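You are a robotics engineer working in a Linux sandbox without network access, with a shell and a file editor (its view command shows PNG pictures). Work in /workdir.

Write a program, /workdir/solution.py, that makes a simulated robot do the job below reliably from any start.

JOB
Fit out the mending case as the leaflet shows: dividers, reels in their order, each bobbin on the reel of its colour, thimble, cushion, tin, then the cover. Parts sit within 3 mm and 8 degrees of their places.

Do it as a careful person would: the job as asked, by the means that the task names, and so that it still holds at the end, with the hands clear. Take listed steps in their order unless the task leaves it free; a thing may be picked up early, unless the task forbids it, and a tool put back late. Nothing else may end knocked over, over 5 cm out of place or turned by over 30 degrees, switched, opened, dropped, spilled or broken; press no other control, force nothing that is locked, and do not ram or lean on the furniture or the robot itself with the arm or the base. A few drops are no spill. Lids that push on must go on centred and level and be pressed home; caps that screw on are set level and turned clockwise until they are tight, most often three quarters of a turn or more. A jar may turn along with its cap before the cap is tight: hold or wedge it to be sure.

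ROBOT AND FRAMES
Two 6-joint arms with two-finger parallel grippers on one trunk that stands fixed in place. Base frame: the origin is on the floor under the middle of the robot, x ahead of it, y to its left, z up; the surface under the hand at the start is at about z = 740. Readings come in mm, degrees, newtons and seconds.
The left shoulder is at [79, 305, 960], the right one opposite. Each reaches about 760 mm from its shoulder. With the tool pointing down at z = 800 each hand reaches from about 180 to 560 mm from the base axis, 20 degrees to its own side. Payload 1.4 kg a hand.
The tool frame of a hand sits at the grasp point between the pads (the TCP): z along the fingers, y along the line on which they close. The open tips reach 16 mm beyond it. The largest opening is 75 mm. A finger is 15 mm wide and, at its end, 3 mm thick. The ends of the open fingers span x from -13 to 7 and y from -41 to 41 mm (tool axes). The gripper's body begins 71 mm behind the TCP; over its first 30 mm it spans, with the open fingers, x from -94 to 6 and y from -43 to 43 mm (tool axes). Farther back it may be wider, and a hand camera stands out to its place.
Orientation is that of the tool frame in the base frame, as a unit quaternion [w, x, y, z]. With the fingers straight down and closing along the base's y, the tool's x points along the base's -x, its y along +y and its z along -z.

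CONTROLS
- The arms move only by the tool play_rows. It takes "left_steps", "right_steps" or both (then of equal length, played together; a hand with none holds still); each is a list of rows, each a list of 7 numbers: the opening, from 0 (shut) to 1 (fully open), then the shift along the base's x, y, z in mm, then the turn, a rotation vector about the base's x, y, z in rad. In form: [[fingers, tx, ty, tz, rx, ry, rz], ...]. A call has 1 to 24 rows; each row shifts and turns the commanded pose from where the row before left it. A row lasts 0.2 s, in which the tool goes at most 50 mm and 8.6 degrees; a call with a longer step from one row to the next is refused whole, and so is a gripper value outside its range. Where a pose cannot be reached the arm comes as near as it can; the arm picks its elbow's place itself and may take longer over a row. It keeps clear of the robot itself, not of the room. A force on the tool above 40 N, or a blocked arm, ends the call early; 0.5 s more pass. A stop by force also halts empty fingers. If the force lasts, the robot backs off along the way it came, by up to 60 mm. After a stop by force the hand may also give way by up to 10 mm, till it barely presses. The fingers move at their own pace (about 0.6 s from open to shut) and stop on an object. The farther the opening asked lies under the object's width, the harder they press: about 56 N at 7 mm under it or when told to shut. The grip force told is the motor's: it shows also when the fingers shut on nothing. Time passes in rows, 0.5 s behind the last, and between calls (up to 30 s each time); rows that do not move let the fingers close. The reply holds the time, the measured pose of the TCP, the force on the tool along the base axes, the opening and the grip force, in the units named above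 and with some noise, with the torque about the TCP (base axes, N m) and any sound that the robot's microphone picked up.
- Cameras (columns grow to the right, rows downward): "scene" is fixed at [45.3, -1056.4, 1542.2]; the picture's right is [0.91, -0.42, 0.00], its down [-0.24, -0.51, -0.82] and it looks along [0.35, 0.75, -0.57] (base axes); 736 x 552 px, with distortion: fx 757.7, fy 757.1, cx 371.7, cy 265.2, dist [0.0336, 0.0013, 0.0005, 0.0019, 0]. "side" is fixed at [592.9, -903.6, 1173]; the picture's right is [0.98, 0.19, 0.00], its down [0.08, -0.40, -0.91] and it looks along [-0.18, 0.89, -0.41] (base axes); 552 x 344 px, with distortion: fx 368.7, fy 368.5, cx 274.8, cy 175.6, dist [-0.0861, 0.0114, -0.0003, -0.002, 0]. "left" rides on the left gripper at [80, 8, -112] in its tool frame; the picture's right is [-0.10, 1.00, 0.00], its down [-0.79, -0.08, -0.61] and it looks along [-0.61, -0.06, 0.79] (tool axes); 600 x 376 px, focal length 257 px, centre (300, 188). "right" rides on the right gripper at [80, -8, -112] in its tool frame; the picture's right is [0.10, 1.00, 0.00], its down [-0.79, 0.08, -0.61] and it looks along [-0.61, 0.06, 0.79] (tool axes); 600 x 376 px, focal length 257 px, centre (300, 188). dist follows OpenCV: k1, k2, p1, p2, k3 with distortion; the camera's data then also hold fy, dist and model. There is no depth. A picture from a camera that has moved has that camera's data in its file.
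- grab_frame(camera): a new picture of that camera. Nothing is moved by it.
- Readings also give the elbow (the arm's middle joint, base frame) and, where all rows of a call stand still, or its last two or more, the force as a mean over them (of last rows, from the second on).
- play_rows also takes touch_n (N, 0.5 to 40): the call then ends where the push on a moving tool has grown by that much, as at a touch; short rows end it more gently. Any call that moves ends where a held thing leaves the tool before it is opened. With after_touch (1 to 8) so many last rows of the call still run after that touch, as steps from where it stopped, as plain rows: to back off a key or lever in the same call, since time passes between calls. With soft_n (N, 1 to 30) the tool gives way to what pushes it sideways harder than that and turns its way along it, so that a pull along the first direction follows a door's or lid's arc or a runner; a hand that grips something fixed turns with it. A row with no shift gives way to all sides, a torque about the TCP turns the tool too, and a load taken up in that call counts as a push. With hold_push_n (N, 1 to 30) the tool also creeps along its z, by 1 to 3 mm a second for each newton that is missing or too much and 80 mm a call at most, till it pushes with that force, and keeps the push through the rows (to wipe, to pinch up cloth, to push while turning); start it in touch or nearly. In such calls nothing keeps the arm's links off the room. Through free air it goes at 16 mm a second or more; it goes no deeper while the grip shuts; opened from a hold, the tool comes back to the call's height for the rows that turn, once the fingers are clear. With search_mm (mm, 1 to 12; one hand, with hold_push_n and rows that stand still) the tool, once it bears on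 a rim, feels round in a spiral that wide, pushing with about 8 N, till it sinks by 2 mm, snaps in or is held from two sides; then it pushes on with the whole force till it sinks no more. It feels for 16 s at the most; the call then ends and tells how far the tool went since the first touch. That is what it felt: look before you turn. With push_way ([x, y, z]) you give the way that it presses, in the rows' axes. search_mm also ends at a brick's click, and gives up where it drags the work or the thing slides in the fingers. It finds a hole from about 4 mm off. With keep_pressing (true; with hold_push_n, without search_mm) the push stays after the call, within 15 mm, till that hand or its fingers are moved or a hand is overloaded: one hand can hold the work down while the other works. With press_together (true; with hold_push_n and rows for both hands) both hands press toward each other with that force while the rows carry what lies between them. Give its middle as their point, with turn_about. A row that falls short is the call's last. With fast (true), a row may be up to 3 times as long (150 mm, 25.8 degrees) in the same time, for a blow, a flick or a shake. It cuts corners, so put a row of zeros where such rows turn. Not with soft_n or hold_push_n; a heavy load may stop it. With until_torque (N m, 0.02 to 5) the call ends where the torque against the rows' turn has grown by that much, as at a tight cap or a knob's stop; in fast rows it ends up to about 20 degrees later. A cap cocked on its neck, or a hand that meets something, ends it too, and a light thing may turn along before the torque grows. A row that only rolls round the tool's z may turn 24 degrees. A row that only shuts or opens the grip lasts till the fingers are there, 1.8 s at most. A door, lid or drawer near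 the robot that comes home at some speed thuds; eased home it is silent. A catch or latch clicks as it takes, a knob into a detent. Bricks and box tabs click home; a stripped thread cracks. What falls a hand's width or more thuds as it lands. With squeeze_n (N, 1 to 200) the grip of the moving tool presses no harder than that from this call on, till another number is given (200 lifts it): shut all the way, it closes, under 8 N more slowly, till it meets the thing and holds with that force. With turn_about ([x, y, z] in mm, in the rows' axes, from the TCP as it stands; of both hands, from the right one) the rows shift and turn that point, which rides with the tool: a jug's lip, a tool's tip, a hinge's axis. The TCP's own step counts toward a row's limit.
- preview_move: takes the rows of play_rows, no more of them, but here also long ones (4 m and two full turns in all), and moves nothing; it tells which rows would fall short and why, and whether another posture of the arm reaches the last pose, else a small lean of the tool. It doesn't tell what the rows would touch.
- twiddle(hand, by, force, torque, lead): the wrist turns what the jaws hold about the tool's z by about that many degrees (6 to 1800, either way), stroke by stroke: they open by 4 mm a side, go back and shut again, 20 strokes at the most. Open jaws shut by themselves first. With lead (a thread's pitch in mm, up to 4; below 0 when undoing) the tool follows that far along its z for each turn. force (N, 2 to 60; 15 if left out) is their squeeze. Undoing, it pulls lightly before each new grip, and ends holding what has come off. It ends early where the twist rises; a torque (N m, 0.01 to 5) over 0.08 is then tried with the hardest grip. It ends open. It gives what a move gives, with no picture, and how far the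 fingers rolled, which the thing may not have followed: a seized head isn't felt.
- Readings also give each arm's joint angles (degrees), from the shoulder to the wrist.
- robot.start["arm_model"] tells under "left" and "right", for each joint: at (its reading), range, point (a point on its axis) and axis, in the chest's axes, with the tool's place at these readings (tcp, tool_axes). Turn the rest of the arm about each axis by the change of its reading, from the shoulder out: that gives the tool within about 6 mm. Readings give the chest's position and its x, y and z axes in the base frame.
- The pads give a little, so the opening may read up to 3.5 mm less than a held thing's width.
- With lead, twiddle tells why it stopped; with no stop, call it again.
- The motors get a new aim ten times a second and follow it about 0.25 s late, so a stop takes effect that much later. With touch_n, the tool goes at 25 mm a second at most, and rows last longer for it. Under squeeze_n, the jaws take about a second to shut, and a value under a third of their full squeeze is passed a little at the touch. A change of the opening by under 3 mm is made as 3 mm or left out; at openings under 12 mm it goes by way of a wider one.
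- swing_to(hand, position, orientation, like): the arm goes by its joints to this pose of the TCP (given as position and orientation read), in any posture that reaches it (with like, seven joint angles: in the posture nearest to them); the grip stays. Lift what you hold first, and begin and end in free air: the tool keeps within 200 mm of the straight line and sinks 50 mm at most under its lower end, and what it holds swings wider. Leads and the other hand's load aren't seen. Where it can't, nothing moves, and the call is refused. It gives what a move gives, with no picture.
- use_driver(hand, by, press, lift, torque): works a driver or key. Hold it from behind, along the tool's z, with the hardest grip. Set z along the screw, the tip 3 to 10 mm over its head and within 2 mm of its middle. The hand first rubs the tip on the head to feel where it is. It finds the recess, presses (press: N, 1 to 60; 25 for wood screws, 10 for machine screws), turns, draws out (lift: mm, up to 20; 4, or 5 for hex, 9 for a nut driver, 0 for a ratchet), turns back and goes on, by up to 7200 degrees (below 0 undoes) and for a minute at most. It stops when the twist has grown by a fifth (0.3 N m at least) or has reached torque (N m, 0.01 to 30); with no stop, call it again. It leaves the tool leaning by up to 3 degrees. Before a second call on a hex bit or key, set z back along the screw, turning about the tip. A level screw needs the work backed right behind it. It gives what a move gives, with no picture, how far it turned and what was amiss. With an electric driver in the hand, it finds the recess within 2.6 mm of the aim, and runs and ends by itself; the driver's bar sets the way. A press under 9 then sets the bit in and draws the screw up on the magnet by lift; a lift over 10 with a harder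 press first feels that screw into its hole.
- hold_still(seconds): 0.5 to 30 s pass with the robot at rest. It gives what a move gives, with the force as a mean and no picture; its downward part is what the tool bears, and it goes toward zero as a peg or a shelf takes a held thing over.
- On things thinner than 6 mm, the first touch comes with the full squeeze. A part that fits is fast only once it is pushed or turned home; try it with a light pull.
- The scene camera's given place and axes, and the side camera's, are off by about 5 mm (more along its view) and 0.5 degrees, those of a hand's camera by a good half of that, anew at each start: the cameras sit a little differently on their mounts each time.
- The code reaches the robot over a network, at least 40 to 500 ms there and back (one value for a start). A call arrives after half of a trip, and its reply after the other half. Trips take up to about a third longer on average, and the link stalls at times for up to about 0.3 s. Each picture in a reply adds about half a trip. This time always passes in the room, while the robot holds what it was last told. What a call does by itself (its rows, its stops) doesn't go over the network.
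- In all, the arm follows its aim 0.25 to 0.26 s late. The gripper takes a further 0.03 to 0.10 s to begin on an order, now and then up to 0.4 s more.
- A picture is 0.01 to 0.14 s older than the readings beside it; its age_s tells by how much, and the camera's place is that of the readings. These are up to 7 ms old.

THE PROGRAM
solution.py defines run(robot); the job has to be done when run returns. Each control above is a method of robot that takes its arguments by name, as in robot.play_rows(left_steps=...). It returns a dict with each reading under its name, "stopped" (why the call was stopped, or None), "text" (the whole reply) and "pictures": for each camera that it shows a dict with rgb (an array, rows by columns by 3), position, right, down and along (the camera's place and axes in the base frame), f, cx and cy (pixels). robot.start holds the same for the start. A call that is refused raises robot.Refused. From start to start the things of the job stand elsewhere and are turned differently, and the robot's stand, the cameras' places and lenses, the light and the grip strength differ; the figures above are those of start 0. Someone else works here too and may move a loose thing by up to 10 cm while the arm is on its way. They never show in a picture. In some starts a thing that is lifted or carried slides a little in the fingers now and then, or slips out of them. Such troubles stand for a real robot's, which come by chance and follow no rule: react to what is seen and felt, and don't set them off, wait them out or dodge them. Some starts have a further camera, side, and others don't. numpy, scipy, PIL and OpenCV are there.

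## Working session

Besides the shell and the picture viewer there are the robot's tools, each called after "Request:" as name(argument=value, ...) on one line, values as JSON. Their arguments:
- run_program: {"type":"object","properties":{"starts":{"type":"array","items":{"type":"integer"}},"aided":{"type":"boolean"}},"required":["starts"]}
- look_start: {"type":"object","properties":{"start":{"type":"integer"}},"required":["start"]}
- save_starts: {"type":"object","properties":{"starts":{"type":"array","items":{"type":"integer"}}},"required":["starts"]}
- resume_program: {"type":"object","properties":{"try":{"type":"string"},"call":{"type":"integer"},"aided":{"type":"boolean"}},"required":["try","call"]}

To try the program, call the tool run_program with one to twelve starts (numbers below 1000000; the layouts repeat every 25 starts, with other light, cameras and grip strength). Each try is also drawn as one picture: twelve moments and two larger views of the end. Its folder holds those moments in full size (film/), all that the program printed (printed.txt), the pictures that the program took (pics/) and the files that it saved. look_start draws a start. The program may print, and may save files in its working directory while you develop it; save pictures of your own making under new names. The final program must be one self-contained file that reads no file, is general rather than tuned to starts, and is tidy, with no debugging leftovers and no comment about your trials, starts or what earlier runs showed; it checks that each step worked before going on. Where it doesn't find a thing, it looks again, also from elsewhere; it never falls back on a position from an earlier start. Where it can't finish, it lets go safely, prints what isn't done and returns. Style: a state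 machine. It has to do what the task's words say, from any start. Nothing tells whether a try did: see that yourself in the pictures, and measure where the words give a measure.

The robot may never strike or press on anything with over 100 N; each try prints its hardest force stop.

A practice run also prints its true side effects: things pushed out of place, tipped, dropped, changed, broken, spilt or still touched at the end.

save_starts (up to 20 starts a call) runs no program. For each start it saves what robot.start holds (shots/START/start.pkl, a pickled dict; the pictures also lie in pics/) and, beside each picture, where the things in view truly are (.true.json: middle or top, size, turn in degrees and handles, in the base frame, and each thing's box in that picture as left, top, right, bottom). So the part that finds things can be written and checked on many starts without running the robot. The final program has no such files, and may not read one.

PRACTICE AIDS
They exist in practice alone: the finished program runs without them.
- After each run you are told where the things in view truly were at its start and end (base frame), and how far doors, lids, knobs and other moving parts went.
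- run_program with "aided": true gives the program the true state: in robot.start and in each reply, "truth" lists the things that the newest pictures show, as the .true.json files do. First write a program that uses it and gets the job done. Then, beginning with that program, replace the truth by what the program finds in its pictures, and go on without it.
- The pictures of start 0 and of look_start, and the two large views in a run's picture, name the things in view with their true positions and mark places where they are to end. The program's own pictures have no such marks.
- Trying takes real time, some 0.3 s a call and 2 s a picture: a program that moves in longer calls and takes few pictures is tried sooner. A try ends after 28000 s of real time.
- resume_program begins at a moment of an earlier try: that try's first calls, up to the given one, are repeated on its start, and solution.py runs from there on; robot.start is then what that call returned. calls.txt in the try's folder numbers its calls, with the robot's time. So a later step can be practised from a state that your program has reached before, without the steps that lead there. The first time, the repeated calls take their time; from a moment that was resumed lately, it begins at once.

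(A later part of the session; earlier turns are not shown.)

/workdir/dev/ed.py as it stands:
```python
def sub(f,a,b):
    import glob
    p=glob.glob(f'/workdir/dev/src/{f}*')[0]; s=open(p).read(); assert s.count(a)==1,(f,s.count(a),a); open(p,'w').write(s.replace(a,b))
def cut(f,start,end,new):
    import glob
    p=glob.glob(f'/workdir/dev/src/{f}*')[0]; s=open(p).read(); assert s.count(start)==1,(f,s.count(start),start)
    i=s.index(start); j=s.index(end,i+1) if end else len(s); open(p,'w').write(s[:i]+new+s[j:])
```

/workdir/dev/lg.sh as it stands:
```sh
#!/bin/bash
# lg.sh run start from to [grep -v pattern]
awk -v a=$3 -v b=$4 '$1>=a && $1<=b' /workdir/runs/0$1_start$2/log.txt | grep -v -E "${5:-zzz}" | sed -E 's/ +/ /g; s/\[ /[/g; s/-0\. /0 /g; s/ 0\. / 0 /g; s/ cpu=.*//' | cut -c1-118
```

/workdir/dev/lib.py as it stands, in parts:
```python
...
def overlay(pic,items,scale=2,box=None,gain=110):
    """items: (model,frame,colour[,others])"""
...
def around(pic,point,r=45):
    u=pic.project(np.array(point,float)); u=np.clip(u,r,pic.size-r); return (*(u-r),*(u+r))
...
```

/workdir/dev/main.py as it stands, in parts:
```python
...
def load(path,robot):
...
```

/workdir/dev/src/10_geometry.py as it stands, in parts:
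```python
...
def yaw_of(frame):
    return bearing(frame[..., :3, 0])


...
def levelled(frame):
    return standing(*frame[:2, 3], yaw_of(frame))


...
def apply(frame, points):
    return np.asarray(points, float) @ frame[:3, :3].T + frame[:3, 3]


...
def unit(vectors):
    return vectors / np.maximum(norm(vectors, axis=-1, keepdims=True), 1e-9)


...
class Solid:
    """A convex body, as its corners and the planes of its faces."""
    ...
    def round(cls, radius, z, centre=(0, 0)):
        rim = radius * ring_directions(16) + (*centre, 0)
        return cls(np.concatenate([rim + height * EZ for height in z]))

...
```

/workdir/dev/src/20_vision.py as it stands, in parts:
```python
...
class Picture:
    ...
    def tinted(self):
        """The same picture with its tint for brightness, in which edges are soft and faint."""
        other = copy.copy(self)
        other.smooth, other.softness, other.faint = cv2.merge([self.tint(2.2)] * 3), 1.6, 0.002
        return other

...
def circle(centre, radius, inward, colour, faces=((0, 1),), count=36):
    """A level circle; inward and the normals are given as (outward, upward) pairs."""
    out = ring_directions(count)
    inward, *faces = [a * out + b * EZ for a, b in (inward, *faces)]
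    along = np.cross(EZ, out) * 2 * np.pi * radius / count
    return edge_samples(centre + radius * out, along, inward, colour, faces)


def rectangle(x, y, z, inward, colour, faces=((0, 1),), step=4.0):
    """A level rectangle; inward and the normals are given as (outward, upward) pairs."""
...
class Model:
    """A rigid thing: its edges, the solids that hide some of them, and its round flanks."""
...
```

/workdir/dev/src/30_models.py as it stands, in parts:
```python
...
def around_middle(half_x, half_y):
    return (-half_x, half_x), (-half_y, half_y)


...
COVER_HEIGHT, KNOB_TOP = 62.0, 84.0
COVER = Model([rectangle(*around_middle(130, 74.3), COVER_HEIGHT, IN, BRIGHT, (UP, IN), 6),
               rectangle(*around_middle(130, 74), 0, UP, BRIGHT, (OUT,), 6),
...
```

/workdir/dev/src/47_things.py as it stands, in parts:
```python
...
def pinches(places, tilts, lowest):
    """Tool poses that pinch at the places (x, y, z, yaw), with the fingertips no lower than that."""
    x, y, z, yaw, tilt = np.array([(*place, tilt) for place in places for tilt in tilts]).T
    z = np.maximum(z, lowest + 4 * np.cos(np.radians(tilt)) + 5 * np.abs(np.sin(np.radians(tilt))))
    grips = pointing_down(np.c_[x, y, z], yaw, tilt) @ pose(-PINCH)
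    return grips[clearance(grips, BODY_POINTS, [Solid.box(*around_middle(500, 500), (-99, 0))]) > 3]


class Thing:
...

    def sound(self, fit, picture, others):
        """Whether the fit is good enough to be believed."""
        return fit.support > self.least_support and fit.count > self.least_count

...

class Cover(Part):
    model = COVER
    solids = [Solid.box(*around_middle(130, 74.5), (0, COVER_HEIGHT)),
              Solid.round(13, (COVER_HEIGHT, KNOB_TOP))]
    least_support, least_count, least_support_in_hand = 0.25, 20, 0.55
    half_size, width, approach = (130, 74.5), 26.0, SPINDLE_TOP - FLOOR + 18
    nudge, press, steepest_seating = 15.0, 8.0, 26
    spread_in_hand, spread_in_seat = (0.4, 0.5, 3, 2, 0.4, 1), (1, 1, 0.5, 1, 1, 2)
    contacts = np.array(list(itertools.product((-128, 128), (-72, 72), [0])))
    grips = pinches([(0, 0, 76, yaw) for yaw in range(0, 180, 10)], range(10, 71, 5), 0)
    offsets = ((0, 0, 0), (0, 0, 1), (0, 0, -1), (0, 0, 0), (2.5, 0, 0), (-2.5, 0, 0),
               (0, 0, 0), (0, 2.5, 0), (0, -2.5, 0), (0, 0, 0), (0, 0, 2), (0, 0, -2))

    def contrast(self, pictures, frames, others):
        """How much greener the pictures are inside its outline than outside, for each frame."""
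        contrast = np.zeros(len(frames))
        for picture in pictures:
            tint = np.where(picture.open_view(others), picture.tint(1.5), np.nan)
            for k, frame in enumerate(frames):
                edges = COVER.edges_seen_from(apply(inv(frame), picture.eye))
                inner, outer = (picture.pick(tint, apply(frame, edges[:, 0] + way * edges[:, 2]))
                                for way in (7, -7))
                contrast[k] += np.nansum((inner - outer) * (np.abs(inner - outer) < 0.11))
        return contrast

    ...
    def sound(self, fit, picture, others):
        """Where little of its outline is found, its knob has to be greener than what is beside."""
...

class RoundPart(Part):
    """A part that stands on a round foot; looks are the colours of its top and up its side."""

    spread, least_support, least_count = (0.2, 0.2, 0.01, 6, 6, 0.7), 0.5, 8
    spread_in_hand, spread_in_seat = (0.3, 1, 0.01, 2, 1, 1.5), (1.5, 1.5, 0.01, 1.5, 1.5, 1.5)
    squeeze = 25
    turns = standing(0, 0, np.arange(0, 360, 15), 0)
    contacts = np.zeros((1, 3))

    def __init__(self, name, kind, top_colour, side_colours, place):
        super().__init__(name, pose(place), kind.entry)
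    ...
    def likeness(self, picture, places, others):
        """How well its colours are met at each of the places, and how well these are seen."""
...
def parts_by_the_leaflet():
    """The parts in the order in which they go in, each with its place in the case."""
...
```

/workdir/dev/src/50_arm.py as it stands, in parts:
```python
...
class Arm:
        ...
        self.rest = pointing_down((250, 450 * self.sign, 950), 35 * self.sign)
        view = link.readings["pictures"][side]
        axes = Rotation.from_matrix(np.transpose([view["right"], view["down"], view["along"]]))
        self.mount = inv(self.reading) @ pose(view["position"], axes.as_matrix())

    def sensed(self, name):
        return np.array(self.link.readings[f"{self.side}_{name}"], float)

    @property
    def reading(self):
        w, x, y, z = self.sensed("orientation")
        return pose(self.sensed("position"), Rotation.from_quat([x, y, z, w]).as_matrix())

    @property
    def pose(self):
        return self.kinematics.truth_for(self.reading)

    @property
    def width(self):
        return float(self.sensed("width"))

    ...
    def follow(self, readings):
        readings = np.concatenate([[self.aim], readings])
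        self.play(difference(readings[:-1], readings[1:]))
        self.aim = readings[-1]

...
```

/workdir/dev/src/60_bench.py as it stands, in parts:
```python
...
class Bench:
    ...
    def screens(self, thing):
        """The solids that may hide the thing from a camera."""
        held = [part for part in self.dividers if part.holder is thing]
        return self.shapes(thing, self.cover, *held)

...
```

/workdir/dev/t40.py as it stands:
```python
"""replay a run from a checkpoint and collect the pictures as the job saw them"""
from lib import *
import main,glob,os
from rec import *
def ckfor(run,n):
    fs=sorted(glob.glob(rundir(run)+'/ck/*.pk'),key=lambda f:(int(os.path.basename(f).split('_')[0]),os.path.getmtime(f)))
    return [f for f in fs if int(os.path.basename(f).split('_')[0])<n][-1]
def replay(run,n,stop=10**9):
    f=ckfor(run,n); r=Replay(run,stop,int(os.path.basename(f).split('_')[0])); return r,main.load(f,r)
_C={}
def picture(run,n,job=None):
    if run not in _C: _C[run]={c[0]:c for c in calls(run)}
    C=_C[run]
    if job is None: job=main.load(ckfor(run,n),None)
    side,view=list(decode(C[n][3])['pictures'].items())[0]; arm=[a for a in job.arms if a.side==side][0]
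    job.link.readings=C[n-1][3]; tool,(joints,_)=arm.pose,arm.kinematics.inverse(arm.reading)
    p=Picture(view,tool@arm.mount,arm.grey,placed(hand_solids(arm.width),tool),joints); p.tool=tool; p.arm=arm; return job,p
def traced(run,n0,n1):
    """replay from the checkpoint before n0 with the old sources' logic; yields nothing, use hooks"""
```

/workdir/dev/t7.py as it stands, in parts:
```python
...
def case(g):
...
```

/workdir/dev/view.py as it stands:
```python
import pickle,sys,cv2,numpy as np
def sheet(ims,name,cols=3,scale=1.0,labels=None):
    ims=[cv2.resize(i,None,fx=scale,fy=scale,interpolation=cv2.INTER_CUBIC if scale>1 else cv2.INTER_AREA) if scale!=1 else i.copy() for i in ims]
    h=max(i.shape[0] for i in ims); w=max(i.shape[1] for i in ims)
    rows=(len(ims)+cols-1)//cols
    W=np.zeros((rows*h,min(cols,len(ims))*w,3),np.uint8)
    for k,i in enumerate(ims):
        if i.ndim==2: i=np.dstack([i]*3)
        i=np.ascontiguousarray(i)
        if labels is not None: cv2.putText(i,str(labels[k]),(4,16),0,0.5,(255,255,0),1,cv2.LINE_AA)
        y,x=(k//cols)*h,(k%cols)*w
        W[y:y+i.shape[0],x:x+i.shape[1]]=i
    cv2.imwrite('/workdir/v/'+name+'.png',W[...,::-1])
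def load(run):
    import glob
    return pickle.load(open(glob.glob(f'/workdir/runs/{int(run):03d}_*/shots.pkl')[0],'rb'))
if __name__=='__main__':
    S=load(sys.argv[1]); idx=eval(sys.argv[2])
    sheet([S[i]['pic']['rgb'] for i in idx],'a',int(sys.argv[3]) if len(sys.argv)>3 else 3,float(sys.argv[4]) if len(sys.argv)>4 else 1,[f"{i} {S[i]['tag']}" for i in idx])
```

View /workdir/v/a.png

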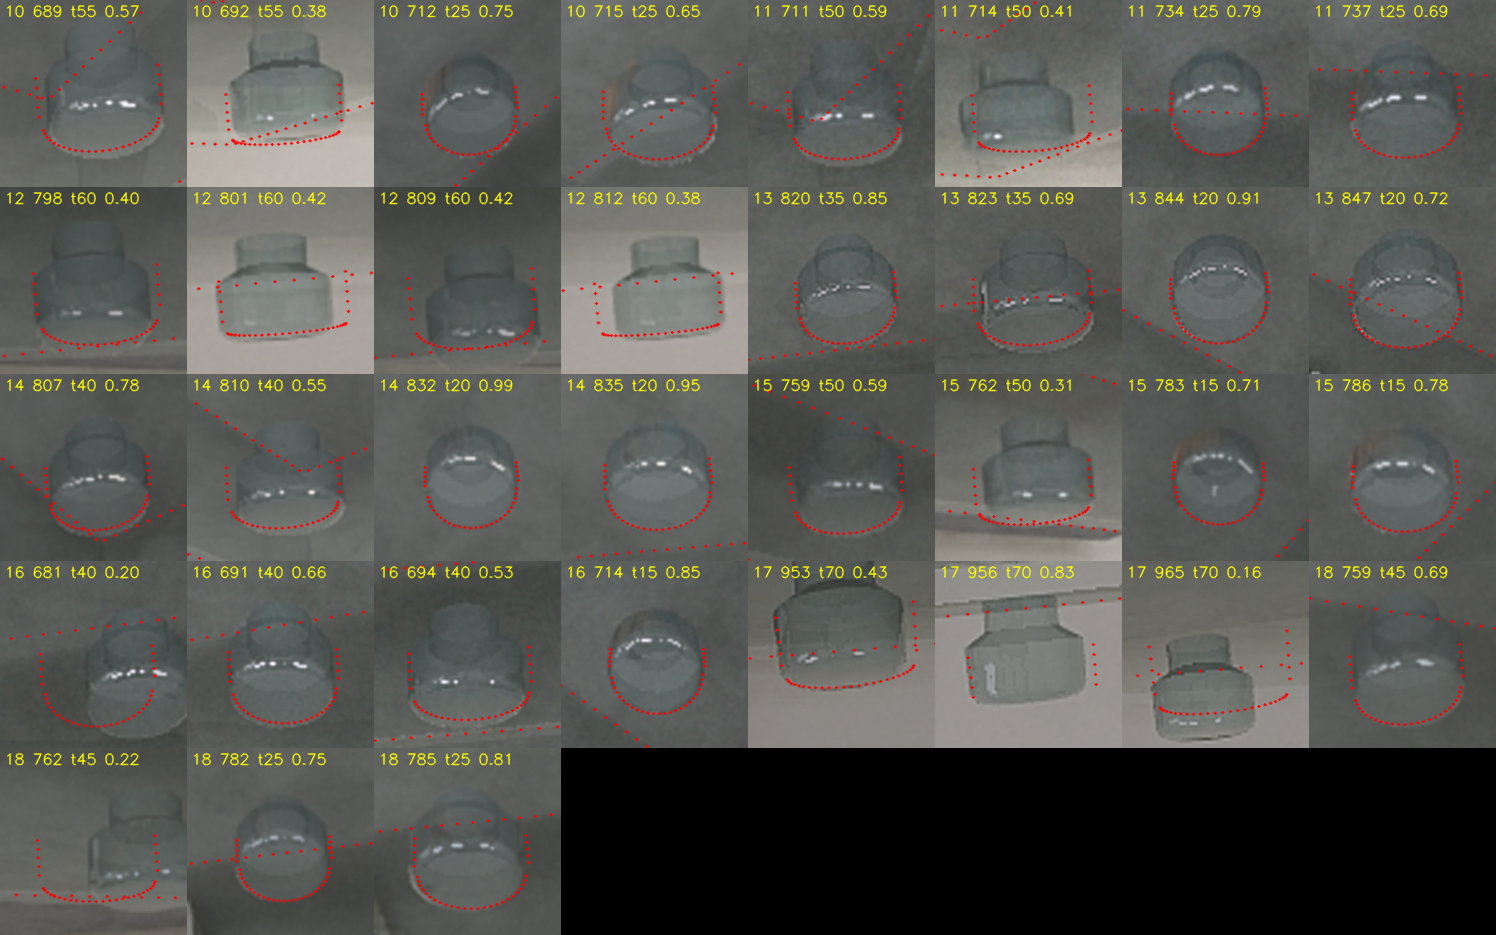

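```bash
cd /workdir/dev; cat > t62.py <<'E'
from lib import *
import sys
D=pickle.load(open('cov61.pk','rb'))
def knob(r=12.6,rn=7.7,zt=83.4,rt=12.0,w=6):
    return Model(w*[circle((0,0,zt),rt,IN,BRIGHT,(UP,IN),24), circle((0,0,83.4),11.5,DOWN,BRIGHT,((0,-1),OUT),24)],[Solid.round(r-0.8,(72.5,82))],w*[((r,72.5),(r,82),BRIGHT),((rn,63),(rn,67.5),BRIGHT)])
for r,rt in ((12.3,11.8),(12.6,12),(12.9,12.3)):
  res=[];ims=[]
  for run,n,tilt,p,f,sup,o,g in D:
    k=Fit(p.tinted(),knob(r,rt=rt),f,(0.01,0.01,0.01,10,10,10),(20,12,7,5,5),o)
    d=k.pose[:3,3]-f[:3,3]; way=unit(apply(f,76*EZ)-p.eye)
    res.append((tilt,sup,k.support,d@way))
    if r==12.6:
        k2=Fit(p.tinted(),knob(r,rt=rt),f,(0.01,0.01,0.01,8,8,2),(20,12,7,5,5),o)
        print(run[-2:],n,tilt,f'{sup:.2f}',(f[:3,3]-(0,0,740)).round(1),'|',f'{k.support:.2f} {k.count:.0f}',(k.pose[:3,3]-(0,0,740)).round(1),f'{k2.support:.2f}',(k2.pose[:3,3]-(0,0,740)).round(1))
        ims.append(overlay(p,[(knob(r,rt=rt,w=1),k2.pose,(255,0,0))],2.6,around(p,apply(f,74*EZ),36)))
  res=np.array(res); g=res[:,1]>.68
  print(r,np.median(res[g,3]),res[g,3].std())
  if ims: sheet(ims,'a',8,1,[f'{o[0][-2:]} {o[1]} t{o[2]}' for o in D])
E
python t62.py
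```

```text
12.3 -0.3973990874200323 5.167642356455945
10 689 55 0.57 [718.7 486.6  -0.3] | 1.00 156 [726.1 490.1  -4.3] 1.00 [723.9 489.4  -3.2]
10 692 55 0.38 [723.8 489.    0. ] | 1.00 150 [729.9 492.   -4.5] 1.00 [728.3 491.5  -4.1]
10 712 25 0.75 [603.7 176.1   0. ] | 0.96 117 [610.  173.4  -6.6] 0.82 [604.4 175.9  -0.7]
10 715 25 0.65 [602.2 176.    0. ] | 0.92 134 [611.6 172.3  -7.1] 0.76 [603.6 175.4  -1.2]
11 711 50 0.59 [725.1 277.6   0.1] | 0.92 144 [729.1 278.6  -2.2] 0.92 [727.5 278.3  -1.3]
11 714 50 0.41 [720.6 277.9  -0.3] | 0.92 140 [729.4 275.7  -3.1] 0.96 [727.8 275.4  -2.6]
11 734 25 0.79 [621.8 220.4   0.6] | 0.95 111 [623.6 219.6  -1.6] 0.95 [622.1 219.9   0. ]
11 737 25 0.69 [620.5 220.9   0.9] | 0.91 126 [629.2 219.4  -5.7] 0.80 [620.9 220.1   0.1]
12 798 60 0.40 [750.6 401.3   0.4] | 1.00 155 [761.9 403.5  -3.5] 1.00 [759.5 402.7  -2.6]
12 801 60 0.42 [745.6 398.5   0.3] | 1.00 148 [762.7 401.7  -1.3] 1.00 [761.6 401.3  -1.2]
12 809 60 0.42 [754.7 400.    0.4] | 1.00 158 [770.4 407.1  -1.4] 1.00 [768.8 406.6  -0.9]
12 812 60 0.38 [753.8 399.4   0.5] | 1.00 148 [772.1 407.5  -1.1] 1.00 [770.6 407.   -0.9]
13 820 35 0.85 [656.1 424.1  -0.3] | 1.00 145 [657.3 424.3  -0.8] 1.00 [656.9 424.3  -0.5]
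13 823 35 0.69 [652.9 424.7   0.7] | 1.00 162 [660.9 425.7  -3.6] 1.00 [657.1 425.6  -1.6]
13 844 20 0.91 [580.4 319.1  -0.1] | 1.00 113 [578.7 319.    1.3] 1.00 [579.6 319.2   0.3]
13 847 20 0.72 [579.4 319.2   0.1] | 0.90 113 [580.1 319.8  -2.1] 0.90 [578.6 319.6  -0.9]
14 807 40 0.78 [682.1 405.1  -0.2] | 1.00 149 [685.2 405.8  -2.2] 1.00 [683.7 405.6  -1.2]
14 810 40 0.55 [680.3 403.7   0. ] | 1.00 160 [688.7 405.5  -4.5] 1.00 [685.8 405.4  -3.3]
14 832 20 0.99 [582.8 260.9  -0.7] | 1.00 119 [580.4 259.6   2.1] 1.00 [582.  260.4   0.1]
14 835 20 0.95 [582.6 261.9  -0.4] | 1.00 131 [581.3 261.1   0.7] 1.00 [581.9 261.5   0.1]
15 759 50 0.59 [696.9 454.6   0. ] | 1.00 156 [701.7 458.7  -3.8] 1.00 [699.3 457.1  -2.3]
15 762 50 0.31 [695.4 453.3  -0.3] | 1.00 152 [703.  459.8  -6.2] 0.96 [699.2 457.3  -4.7]
15 783 15 0.71 [560.8 191.4  -0.1] | 1.00 113 [564.3 192.6  -4.5] 0.97 [561.5 191.6  -0.7]
15 786 15 0.78 [560.3 191.9  -0.5] | 1.00 117 [567.4 194.   -7.7] 0.92 [562.  191.6  -2. ]
16 681 40 0.20 [675.6 444.    0.1] | 0.92 138 [677.8 454.2  -0.6] 0.92 [677.5 454.1  -0.3]
16 691 40 0.66 [676.6 452.2   0.3] | 1.00 144 [677.9 451.8  -0.8] 1.00 [677.  451.6  -0.2]
16 694 40 0.53 [674.5 450.7   0.4] | 1.00 161 [679.2 451.1  -1.8] 1.00 [678.  450.7  -1.2]
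16 714 15 0.85 [576.7 259.1  -0.2] | 1.00 116 [574.6 259.    2.1] 1.00 [575.9 259.    0.3]
17 953 70 0.43 [797.2 291.   -0.4] | 0.91 123 [807.4 288.7  -5.1] 0.82 [805.7 288.9  -4.1]
17 956 70 0.83 [797.7 292.   -1.5] | 1.00 143 [809.4 289.5  -2. ] 1.00 [809.  289.5  -2.1]
17 965 70 0.16 [797.  295.    0.2] | 0.50 76 [799.5 294.1   3.1] 0.50 [803.3 293.4   2.5]
18 759 45 0.69 [687.1 446.    0.9] | 1.00 144 [688.  446.6  -0.2] 1.00 [687.3 446.6   0.2]
18 762 45 0.22 [686.7 436.3   0.2] | 0.77 123 [690.9 447.4  -3.6] 0.30 [681.3 438.3  -0.8]
18 782 25 0.75 [636.4 299.4   1. ] | 1.00 118 [637.9 298.9  -0.9] 1.00 [636.5 299.    0.4]
18 785 25 0.81 [635.9 298.3   1. ] | 0.96 136 [639.9 297.1  -2.6] 0.96 [637.8 297.3  -0.9]
12.6 2.907832463405991 4.932950522208186
12.9 6.260190979490372 4.69131427023609
```

View /workdir/v/a.png

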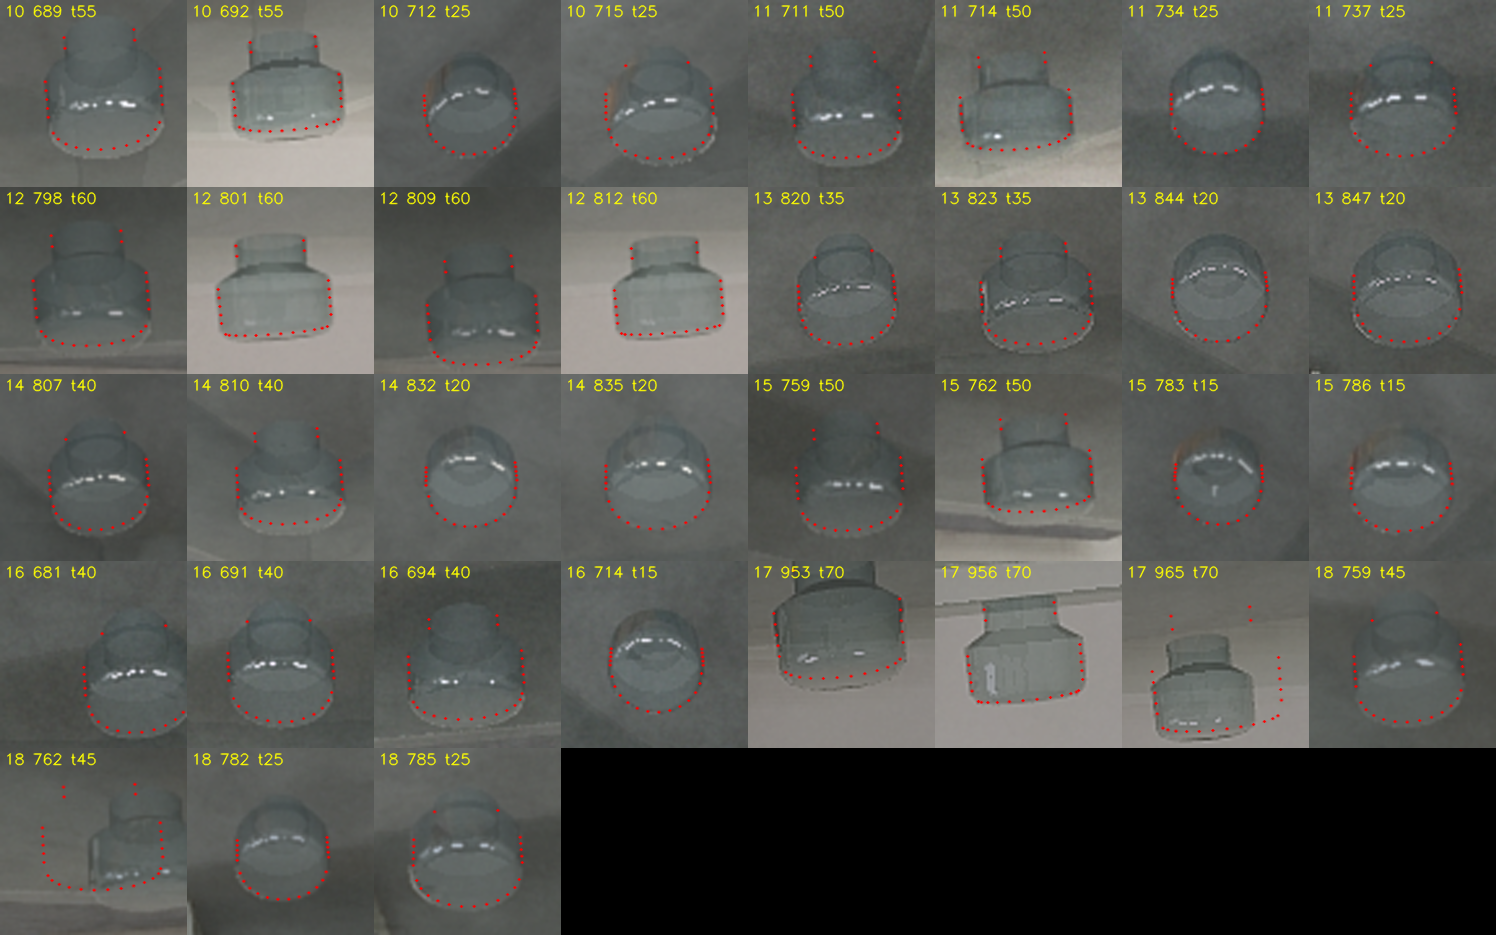

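```bash
cd /workdir/dev; rm -rf ../old/src_ctx6 old/src_ctx6; mkdir -p old; cp -r src old/src_ctx6; python - <<'E'
from ed import *
cut('30','COVER = Model(',None,'''

def cover(emphasis):
    """The knob's edges count so many times; seen from low down they alone tell how far off it is."""
    return Model([rectangle(*around_middle(130, 74.3), COVER_HEIGHT, IN, BRIGHT, (UP, IN), 6),
                  rectangle(*around_middle(130, 74), 0, UP, BRIGHT, (OUT,), 6),
                  rectangle(*around_middle(128, 72.3), 0, UP, BRIGHT, (IN,), 6),
                  *emphasis * [circle((0, 0, 82.8), 11.9, IN, BRIGHT, (UP, IN), 24),
                               circle((0, 0, 83.2), 11.5, DOWN, BRIGHT, (DOWN, OUT), 24)]],
                 [Solid.round(11.6, (72.5, 82))],
                 emphasis * [((12.4, 72.5), (12.4, 82), BRIGHT), ((7.6, 63), (7.6, 67.5), BRIGHT)])


COVER, COVER_BY_ITS_KNOB = cover(1), cover(6)
''')
sub('47','''class Cover(Part):
    model = COVER
''','''class Cover(Part):
''')
sub('47','''    least_support, least_count, least_support_in_hand = 0.25, 20, 0.55
''','''    spread, least_support, least_count = (0.3, 0.3, 3, 8, 8, 2), 0.45, 20
    least_support_in_hand = 0.55
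''')
sub('47','''    grips = pinches([(0, 0, 76, yaw) for yaw in range(0, 180, 10)], range(10, 71, 5), 0)
''','''    grips = pinches([(0, 0, 77, yaw) for yaw in range(0, 180, 10)],
                    (*range(10, 71, 5), 73, 76), 0) @ pose(4 * EZ)
''')
sub('47','''    def contrast(self, pictures''','''    @property
    def model(self):
        return COVER if self.holder else COVER_BY_ITS_KNOB

    def contrast(self, pictures''')
E
cat > t63.py <<'E'
from lib import *
D=pickle.load(open('cov61.pk','rb'))
ims=[]
for run,n,tilt,p,f,sup,o,g in D:
    c=parts_by_the_leaflet()[-1]; c.put(g); r=[]
    for R in (NEAR,WIDE):
        k=c.fit(p,g,o,R); r.append(f'{k.support:.2f} {k.count:.0f} {c.sound(k,p,o)} {(k.pose[:3,3]-(0,0,740)).round(1)} {yaw_of(k.pose):.1f}')
    print(run[-2:],n,tilt,g[:2,3].round(),*r,sep=' | ')
E
python t63.py | sed -E 's/ +/ /g'
```

```text
10 | 689 | 55 | [724. 483.] | 0.85 199 True [722.9 489.2 -2.1] 159.2 | 0.85 199 True [722.8 489.1 -2.1] 159.2
10 | 692 | 55 | [724. 483.] | 0.71 192 True [726.8 490.8 -3.2] 158.3 | 0.69 188 True [726.8 490.8 -3.2] 158.3
10 | 712 | 25 | [596. 178.] | 0.85 219 True [605.7 175.5 -1.1] -72.0 | 0.85 222 True [605.6 175.5 -1.1] -72.0
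10 | 715 | 25 | [596. 178.] | 0.75 209 True [603.6 175.8 -0.3] -72.7 | 0.74 206 True [603.6 175.8 -0.3] -72.7
11 | 711 | 50 | [721. 282.] | 0.80 203 True [726.1 278.1 -0. ] 152.9 | 0.79 200 True [726.2 278.1 -0.1] 152.9
11 | 714 | 50 | [721. 282.] | 0.42 119 False [719.6 282.3 -0.3] 152.2 | 0.71 202 True [726.9 275.4 -1.6] 152.2
11 | 734 | 25 | [619. 221.] | 0.85 230 True [621.8 220.2 0.8] -106.2 | 0.85 230 True [621.9 220.1 0.8] -106.2
11 | 737 | 25 | [619. 221.] | 0.79 236 True [621. 220.6 0.9] -106.7 | 0.79 234 True [621.1 220.6 0.9] -106.6
12 | 798 | 60 | [745. 402.] | 0.77 175 True [758. 402.3 -1.5] 111.5 | 0.78 176 True [757.9 402.3 -1.4] 111.5
12 | 801 | 60 | [745. 402.] | 0.67 190 True [759.1 400.5 -0.3] 111.1 | 0.68 193 True [759.2 400.6 -0.3] 111.2
12 | 809 | 60 | [749. 399.] | 0.32 72 False [749.4 398.1 -0.5] -68.1 | 0.76 178 True [766.9 405.9 -0.4] -70.3
12 | 812 | 60 | [749. 399.] | 0.76 219 True [767.7 406. -0.1] -73.0 | 0.76 221 True [767.6 406. -0.1] -73.1
13 | 820 | 35 | [646. 420.] | 0.92 269 True [657.4 424.2 -0.4] 1.6 | 0.92 269 True [657.4 424.2 -0.4] 1.6
13 | 823 | 35 | [646. 420.] | 0.86 257 True [655.1 425.4 0.1] 1.6 | 0.87 260 True [655.2 425.4 0.1] 1.6
13 | 844 | 20 | [581. 319.] | 0.94 239 True [580.3 319.2 0.2] 60.1 | 0.94 239 True [580.3 319.2 0.2] 60.1
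13 | 847 | 20 | [581. 319.] | 0.84 221 True [578.9 319.5 0.2] 60.2 | 0.84 222 True [578.9 319.5 0.2] 60.2
14 | 807 | 40 | [679. 396.] | 0.93 242 True [683.5 405.7 -0.5] 34.4 | 0.93 243 True [683.4 405.6 -0.5] 34.4
14 | 810 | 40 | [679. 396.] | 0.37 103 False [675.8 396.6 -2.1] 33.7 | 0.87 236 True [685.4 405.6 -2.4] 33.5
14 | 832 | 20 | [579. 261.] | 0.99 262 True [583.4 261.1 -0.9] -149.2 | 0.99 262 True [583.3 261.1 -0.9] -149.2
14 | 835 | 20 | [579. 261.] | 0.97 262 True [583. 262.1 -0.3] -149.0 | 0.97 262 True [583. 262.1 -0.3] -149.0
15 | 759 | 50 | [697. 450.] | 0.85 227 True [698.6 456.7 -1.2] 86.0 | 0.84 226 True [698.6 456.7 -1.2] 86.0
15 | 762 | 50 | [697. 450.] | 0.68 194 True [697.5 456.3 -3.4] 83.5 | 0.69 197 True [697.4 456.3 -3.4] 83.5
15 | 783 | 15 | [558. 198.] | 0.81 224 True [561.7 191.7 -0.5] 165.3 | 0.81 224 True [561.7 191.7 -0.4] 165.3
15 | 786 | 15 | [558. 198.] | 0.85 231 True [561.8 191.7 -1.2] 165.4 | 0.85 230 True [561.8 191.7 -1.2] 165.4
16 | 681 | 40 | [676. 444.] | 0.18 50 False [676.3 444.8 0.2] 107.6 | 0.81 222 True [677.4 454.3 0.5] 111.4
16 | 691 | 40 | [670. 456.] | 0.83 230 True [676.5 451.7 0.9] 111.0 | 0.84 232 True [676.4 451.7 0.9] 111.1
16 | 694 | 40 | [670. 456.] | 0.74 230 True [676.5 450.3 -0. ] 108.9 | 0.75 233 True [676.4 450.3 0. ] 108.9
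16 | 714 | 15 | [577. 263.] | 0.91 221 True [576.9 259.1 -0.2] -134.6 | 0.91 221 True [576.9 259.1 -0.2] -134.5
17 | 953 | 70 | [799. 291.] | 0.71 134 True [803.9 289. -3.2] 78.8 | 0.71 135 True [804. 289. -3.2] 78.8
17 | 956 | 70 | [799. 291.] | 0.82 216 True [806.7 289.6 -2.1] 76.8 | 0.83 217 True [806.7 289.6 -2.1] 76.8
17 | 965 | 70 | [797. 292.] | 0.30 63 False [796. 294.7 -0.6] -103.9 | 0.49 106 True [807.3 292.4 2.6] -102.5
18 | 759 | 45 | [685. 438.] | 0.84 227 True [685.6 446.7 1.9] 69.7 | 0.86 231 True [685.7 446.7 1.9] 69.7
18 | 762 | 45 | [685. 438.] | 0.25 75 False [683.4 438.4 -0.9] 71.8 | 0.53 163 True [687.9 447.5 0.5] 71.3
18 | 782 | 25 | [638. 301.] | 0.85 230 True [636. 299.2 1.5] -89.1 | 0.85 230 True [636. 299.2 1.4] -89.1
18 | 785 | 25 | [638. 301.] | 0.90 263 True [635.5 297.7 1.4] -89.2 | 0.90 263 True [635.6 297.6 1.4] -89.2
```

```bash
cd /workdir; for s in 10 11 13 14 15 16 18; do echo "== $s"; awk '/STATE SEAT/{buf=""} {buf=buf"\n"$0} END{print buf}' runs/022_start$s/log.txt | grep -E "fit cover|lower|PRINT|sight" | sed -E 's/ +/ /g' | cut -c1-110; done; for s in 10 11 13 14 15 16 18; do awk '/STATE SET_DOWN/{f=1} /STATE PLAN/{f=0} f&&/fit cover/' runs/022_start$s/log.txt | sed -E 's/ +/ /g'; done
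```

```text
== 10
725 fit cover 5 0.59 84 [ 0.2 0. 0.5 0.4 0.7 -0.1]
731 sight 1.7 [-0. 0.3 0.1 -1.4 0.8 -1.5] F [ 0.1 0. -2.6] w 24.8
734 sight 1.7 [-0. 0.3 0.1 -1. 1. -0.4] F [ 0. 0.3 -2.6] w 24.8
738 sight 1.5 [ 0.1 0.2 0.1 -0.8 0.9 -0.3] F [ 2.4 -0.9 -2.9] w 24.8
742 sight 2.1 [ 0.2 -0.1 -0.6 -0.3 -0.6 -0.5] F [-1.8 0.1 9.1] w 24.8
742 lower True [ 0.2 -0.1 -0.6 -0.3 -0.6 -0.5] F [-1.8 0.1 9.1]
748 fit cover 5 0.71 64 [-0. 0.2 -0.1 0.2 -0.2 0.1]
748 PRINT in place: cover
750 PRINT the case is fitted out
== 11
746 fit cover 5 0.62 107 [ 0.1 0.1 -0.2 -0.1 0.2 -0.1]
752 sight 0.6 [-0.2 0.2 -0. -0.3 0.3 -0.3] F [ 0. 0.8 -3.5] w 24.8
756 sight 1.9 [-0.3 -0.2 -0.2 -0.3 -1.4 -0. ] F [-1.3 -0.6 9.4] w 24.8
756 lower True [-0.3 -0.2 -0.2 -0.3 -1.4 -0. ] F [-1.3 -0.6 9.4]
762 fit cover 5 0.86 97 [ 0.4 0. -0. -0.1 0.2 -0.1]
762 PRINT in place: cover
764 PRINT the case is fitted out
== 13
857 fit cover 5 0.74 114 [ 0.1 0.1 1.2 -0.2 0.2 0.2]
863 sight 0.8 [-0.2 -0.2 0. 0.5 -0.5 -0.7] F [ 0.2 -0.6 -4. ] w 24.9
867 sight 1.6 [-0.1 0.3 0.3 -0.2 -0.8 -0.5] F [-2.6 0.7 7.7] w 24.9
867 lower True [-0.1 0.3 0.3 -0.2 -0.8 -0.5] F [-2.6 0.7 7.7]
873 fit cover 5 0.94 89 [ 0.1 0.1 -0.2 -0.1 -0.4 0.1]
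873 PRINT in place: cover
875 PRINT the case is fitted out
== 14
846 fit cover 5 0.88 134 [ 0.1 0. -0.3 0.2 0.2 -0.2]
852 sight 0.9 [ 0.1 0.3 -0.2 -0.1 0.5 -0.4] F [-0.2 0.6 -3.8] w 25.1
856 sight 0.9 [ 0.1 -0.1 -0.2 0.2 -0.3 -0.9] F [ 0.3 -1.2 6.1] w 25.1
856 lower True [ 0.1 -0.1 -0.2 0.2 -0.3 -0.9] F [ 0.3 -1.2 6.1]
862 fit cover 5 0.77 79 [ 0.3 0.1 -0. 0.2 -0.2 -0.9]
862 PRINT in place: cover
864 PRINT not done: black bobbin
== 15
796 fit cover 5 0.61 92 [-0.1 -0.1 -0.6 -0. -0.3 0.1]
801 sight 0.3 [ 0.1 -0. -0. -0. 0.2 -0.1] F [-2.2 1.4 -3. ] w 24.7
805 sight 1.0 [ 0.1 -0. -0.2 -0.4 -0.4 -0.6] F [ 0.5 -0.4 7.2] w 24.7
805 lower True [ 0.1 -0. -0.2 -0.4 -0.4 -0.6] F [ 0.5 -0.4 7.2]
811 fit cover 5 0.71 75 [ 0.5 0.1 0.1 -0.1 -0.4 -0.4]
811 PRINT in place: cover
813 PRINT the case is fitted out
== 16
727 fit cover 5 0.57 66 [-0.1 0.3 -0.3 -0.6 0. 0.3]
731 sight 0.6 [-0.1 -0.2 -0. 0.4 0.3 -0.9] F [-0.7 -0.5 -2.7] w 25.0
735 sight 2.2 [-0. 0.4 0.2 -0.4 -1.5 -0.1] F [ 2.7 -1.4 10.8] w 25.0
735 lower True [-0. 0.4 0.2 -0.4 -1.5 -0.1] F [ 2.7 -1.4 10.8]
741 fit cover 5 0.67 60 [-0.6 -0.1 0.1 -0.1 -0. 0.1]
741 PRINT in place: cover
743 PRINT the case is fitted out
== 18
795 fit cover 5 0.83 138 [-0.1 0.1 -0.2 -0.2 -0.5 0.4]
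801 sight 2.2 [ 0. 0. 0.3 -1.3 0.7 -0.8] F [ 1.1 -0.3 -2.9] w 25.1
805 sight 2.3 [ 0.1 0. 0.3 -1. 1.1 -0.1] F [-2. 1.3 -2.8] w 25.1
808 sight 1.8 [ 0.1 0. 0.3 -0.5 1. -0.7] F [-0.5 0.3 -2.5] w 25.1
812 sight 0.9 [0.4 0.1 0. 0.1 0.8 0.1] F [-0.3 -0.7 7.1] w 25.1
812 lower True [0.4 0.1 0. 0.1 0.8 0.1] F [-0.3 -0.7 7.1]
818 fit cover 5 0.77 84 [ 0.2 -0.1 -0.1 0.6 -0.2 -0.1]
818 PRINT in place: cover
820 PRINT the case is fitted out
701 fit cover 5 0.17 22 [ 0.1 -0.2 0.2 0.5 0.3 0.4]
708 fit cover 5 0.54 63 [ 0. 0. -1.4 -0.1 -4.8 -0.3]
723 fit cover 5 0.28 42 [ 0.1 -0.1 -0.4 0.9 0.9 0.7]
730 fit cover 5 0.65 88 [ 0. 0.1 -1.1 1.6 0.1 0.1]
833 fit cover 5 0.62 104 [-0.1 0. -0. 0.2 -0.2 -0.3]
840 fit cover 5 0.92 154 [-0. -0. 0.1 0.6 0.1 -0.1]
821 fit cover 5 0.60 76 [ 0. 0.3 -1.5 -0.6 0.1 0.4]
828 fit cover 5 0.80 114 [-0. 0.1 1.1 -0.2 -0.2 -0.2]
772 fit cover 5 0.34 52 [-0. 0. -2.1 -0.1 0.1 -0.1]
779 fit cover 5 0.60 83 [ 0.1 -0. -0.8 0.4 1.3 -0.3]
703 fit cover 5 0.49 80 [ 0. 0.1 0.1 -0.2 0.1 -0.1]
710 fit cover 5 0.65 110 [ 0. 0. -0.3 -1.5 -2.5 -0.3]
771 fit cover 5 0.38 62 [-0. 0.1 -1.4 0. -0.3 -0.1]
778 fit cover 5 0.77 117 [-0. 0.1 -0.5 -1.1 -4.2 -0.4]
```

```bash
cd /workdir/dev; python - <<'E'
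from ed import *
sub('47','(0.3, 0.3, 3, 8, 8, 2), 0.45, 20','(0.3, 0.3, 3, 8, 8, 2), 0.57, 20')
cut('47','''
    def sound(self, fit, picture, others):
        """Where little of its outline''','''

class RoundPart''','')
E
cd ..; dev/lg.sh 22 14 550 600 "STATE PLAN|fit case"; echo; dev/lg.sh 22 17 685 706 "STATE PLAN|fit case"; echo;  dev/lg.sh 22 15 610 640 "STATE PLAN|fit case"; echo;  dev/lg.sh 22 18 625 665 "STATE PLAN|fit case"
```

```text
552 sight 0.9 [0.4 -0.2 0.1 0.9 -0.2 -0.9] F [0.2 0.2 0.6] w 20.0
552 lower True [0.4 -0.2 0.1 0.9 -0.2 -0.9] F [0.2 0.2 0.6]
556 STATE CHECK t=718
558 fit black bobbin 3 0.29 10 [-0.1 0 0 -0.6 0.3 -0.5]
561 fit black bobbin 3 0.24 8 [0 0 0 -0.3 -0.1 -0.3]
564 fit black bobbin 3 0.26 9 [0.1 0 0 -0.8 0 -0.6]
567 fit black bobbin 3 0.25 8 [-0.1 0 0 -0.1 0.4 -0.1]
567 PRINT not seen in its place: black bobbin
567 STATE TAKE_OUT t=731
575 STATE PICK black bobbin right tilt 15 cost 76 from [377. 92.] yaw 57 to [320. -40.] yaw 45 seat False t=742
575 STATE SET_DOWN t=742
578 fit black bobbin 3 0.62 32 [0 0.2 0 0.1 0.2 -1.4]
585 fit black bobbin 3 0.43 25 [0. 0 0 0.8 0.6 -0.1]
585 fit black bobbin 5 0.44 26 [0. 0 0 0.8 0.6 -0.1]
585 PRINT SET_DOWN: the black bobbin is not where it was
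585 STATE RECOVER t=754
586 STATE SEARCH t=756
592 found black bobbin [320.1 -39.1 739.9] -0.0
592 STATE PICK black bobbin right tilt 15 cost 36 from [320. -39.] yaw 45 to [90. 33.] yaw -60 seat True t=763
596 fit black bobbin 3 0.44 25 [0. 0 0 -0.7 0.9 -0.1]
596 fit black bobbin 5 0.45 26 [0. 0 0 -0.7 0.9 -0.1]
599 fit black bobbin 3 0.51 32 [0 0 0 -1.3 0.9 -0.2]

685 sight 1.3 [0. 0.2 0.1 -0.9 -0.9 -0.1] F [1.6 2.4 -0.3] w 19.6
689 sight 0.9 [0.1 0 0.3 -0.5 0.8 2.3] F [-1. -0.6 0.7] w 19.6
689 lower True [0.1 0 0.3 -0.5 0.8 2.3] F [-1. -0.6 0.7]
693 STATE CHECK t=908
695 fit black bobbin 3 0.27 9 [0. 0 0 0.5 -0.5 0.5]
698 fit black bobbin 3 0.48 15 [0. 0 0 -0.2 0.2 -0.1]
701 fit black bobbin 3 0.42 11 [-0.1 0 0 -0.1 0.3 -0.5]
704 fit black bobbin 3 0.36 11 [0. 0 0 0.3 -0.4 0.3]
704 PRINT not seen in its place: black bobbin
704 STATE TAKE_OUT t=922

611 hold black bobbin [-0.2 -0.2 0 1. -0.4 1.7] F [-6.9 -0.5 1.4] w 20.1
615 fit black bobbin 3 0.67 33 [0 -0.1 0 0.6 0 -2. ]
615 STATE SET_DOWN t=814
618 fit black bobbin 3 0.63 30 [0 0 0 0.8 0.1 -0.1]
625 fit black bobbin 3 0.78 52 [0. 0 0. -2. -0.4 -0.7]
625 fit black bobbin 5 0.77 52 [0. 0 0. -2. -0.4 -0.7]
625 PRINT SET_DOWN: the black bobbin is not where it was
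625 STATE RECOVER t=826
626 STATE SEARCH t=828
632 found black bobbin [584.7 -259.5 739.9] 0.0
632 STATE PICK black bobbin right tilt 20 cost 39 from [585. -260.] yaw 0 to [90. 33.] yaw -30 seat True t=836
636 fit black bobbin 3 0.91 56 [0 0 0 -2.6 -0.8 -0.3]
639 fit black bobbin 3 0.91 60 [0 0 0 -1.4 -0.3 -0.5]

627 fit thimble 3 0.48 10 [0. 0 0 -0.1 0 -0.2]
630 sight 0.6 [-0.2 0 0.1 -0.6 0.2 1. ] F [-0.1 -0.2 -0.6] w 16.7
634 sight 1.3 [-0.4 0.1 0 -1.1 -0.8 4.3] F [-5.3 -2.2 8.8] w 16.7
634 lower False [-0.4 0.1 0 -1.1 -0.8 4.3] F [-5.3 -2.2 8.8]
637 fit thimble 3 0.33 7 [0. 0 0 0 0. 0.]
640 sight 0.7 [-0.2 0.2 0.3 0.1 -0.7 -0.1] F [0.3 -0.8 0.5] w 16.7
644 sight 1.0 [-0.4 0.5 0.1 -0.5 -0.8 4.7] F [-3.6 -2.9 12.1] w 16.7
644 lower False [-0.4 0.5 0.1 -0.5 -0.8 4.7] F [-3.6 -2.9 12.1]
645 PRINT SEAT: the thimble does not go in
645 STATE RECOVER t=931
646 STATE PICK thimble right tilt 30 cost 73 from [512. -86.] yaw 29 to [520. -200.] yaw 15 seat False t=933
646 STATE SET_DOWN t=933
649 fit thimble 3 0.34 7 [0 0 0 -0.1 0.1 -0.1]
656 fit thimble 3 0.00 0 [0. 0 0. 0 0. 0.]
656 fit thimble 5 0.00 0 [0 0 0. 0 0. 0.]
656 PRINT SET_DOWN: the thimble is not where it was
656 STATE RECOVER t=945
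657 STATE SEARCH t=947
663 found thimble [511.5 -202.3 740. ] -0.0
663 STATE PICK thimble right tilt 10 cost 14 from [512. -202.] yaw 15 to [-90. -33.] yaw -60 seat True t=955
```

```bash
cd /workdir/dev; cat > t64.py <<'E'
from lib import *
import t40,sys
ims=[];lab=[]
for spec in sys.argv[1:]:
    run,name,ns=spec.split(':'); run='0'+run.replace('s','_start')
    for n in map(int,ns.split(',')):
        job,p=t40.picture(run,n); b=job.bench; part=[t for t in b.things if t.name==name][0]
        if part.holder is b.case: b.case.follow(p,b.screens(b.case))
        g=part.pose
        if part.holder in job.arms: g=levelled(job.move.target) if job.state==State.SET_DOWN else g
        f=part.fit(p,g,b.screens(part),NEAR)
        box=around(p,apply(g,6*EZ),24)
        ims+=[overlay(p,[],4,box),overlay(p,[(part.model,f.pose,(255,0,0),b.screens(part))],4,box)]
        l=part.likeness(p,f.pose[None,:3,3],b.screens(part))
        lab+=[f'{run[-2:]} {n}',f'{f.support:.2f} {f.count:.0f} l{l[0][0]:.2f} s{l[1][0]:.2f}']
sheet(ims,'a',8,1,lab)
E
python t64.py "22s14:black bobbin:558,561,564,567,585,596,599" "22s17:black bobbin:695,698,701,704" "22s15:black bobbin:625,636" "22s18:thimble:656"
```

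```text
(no output)
```

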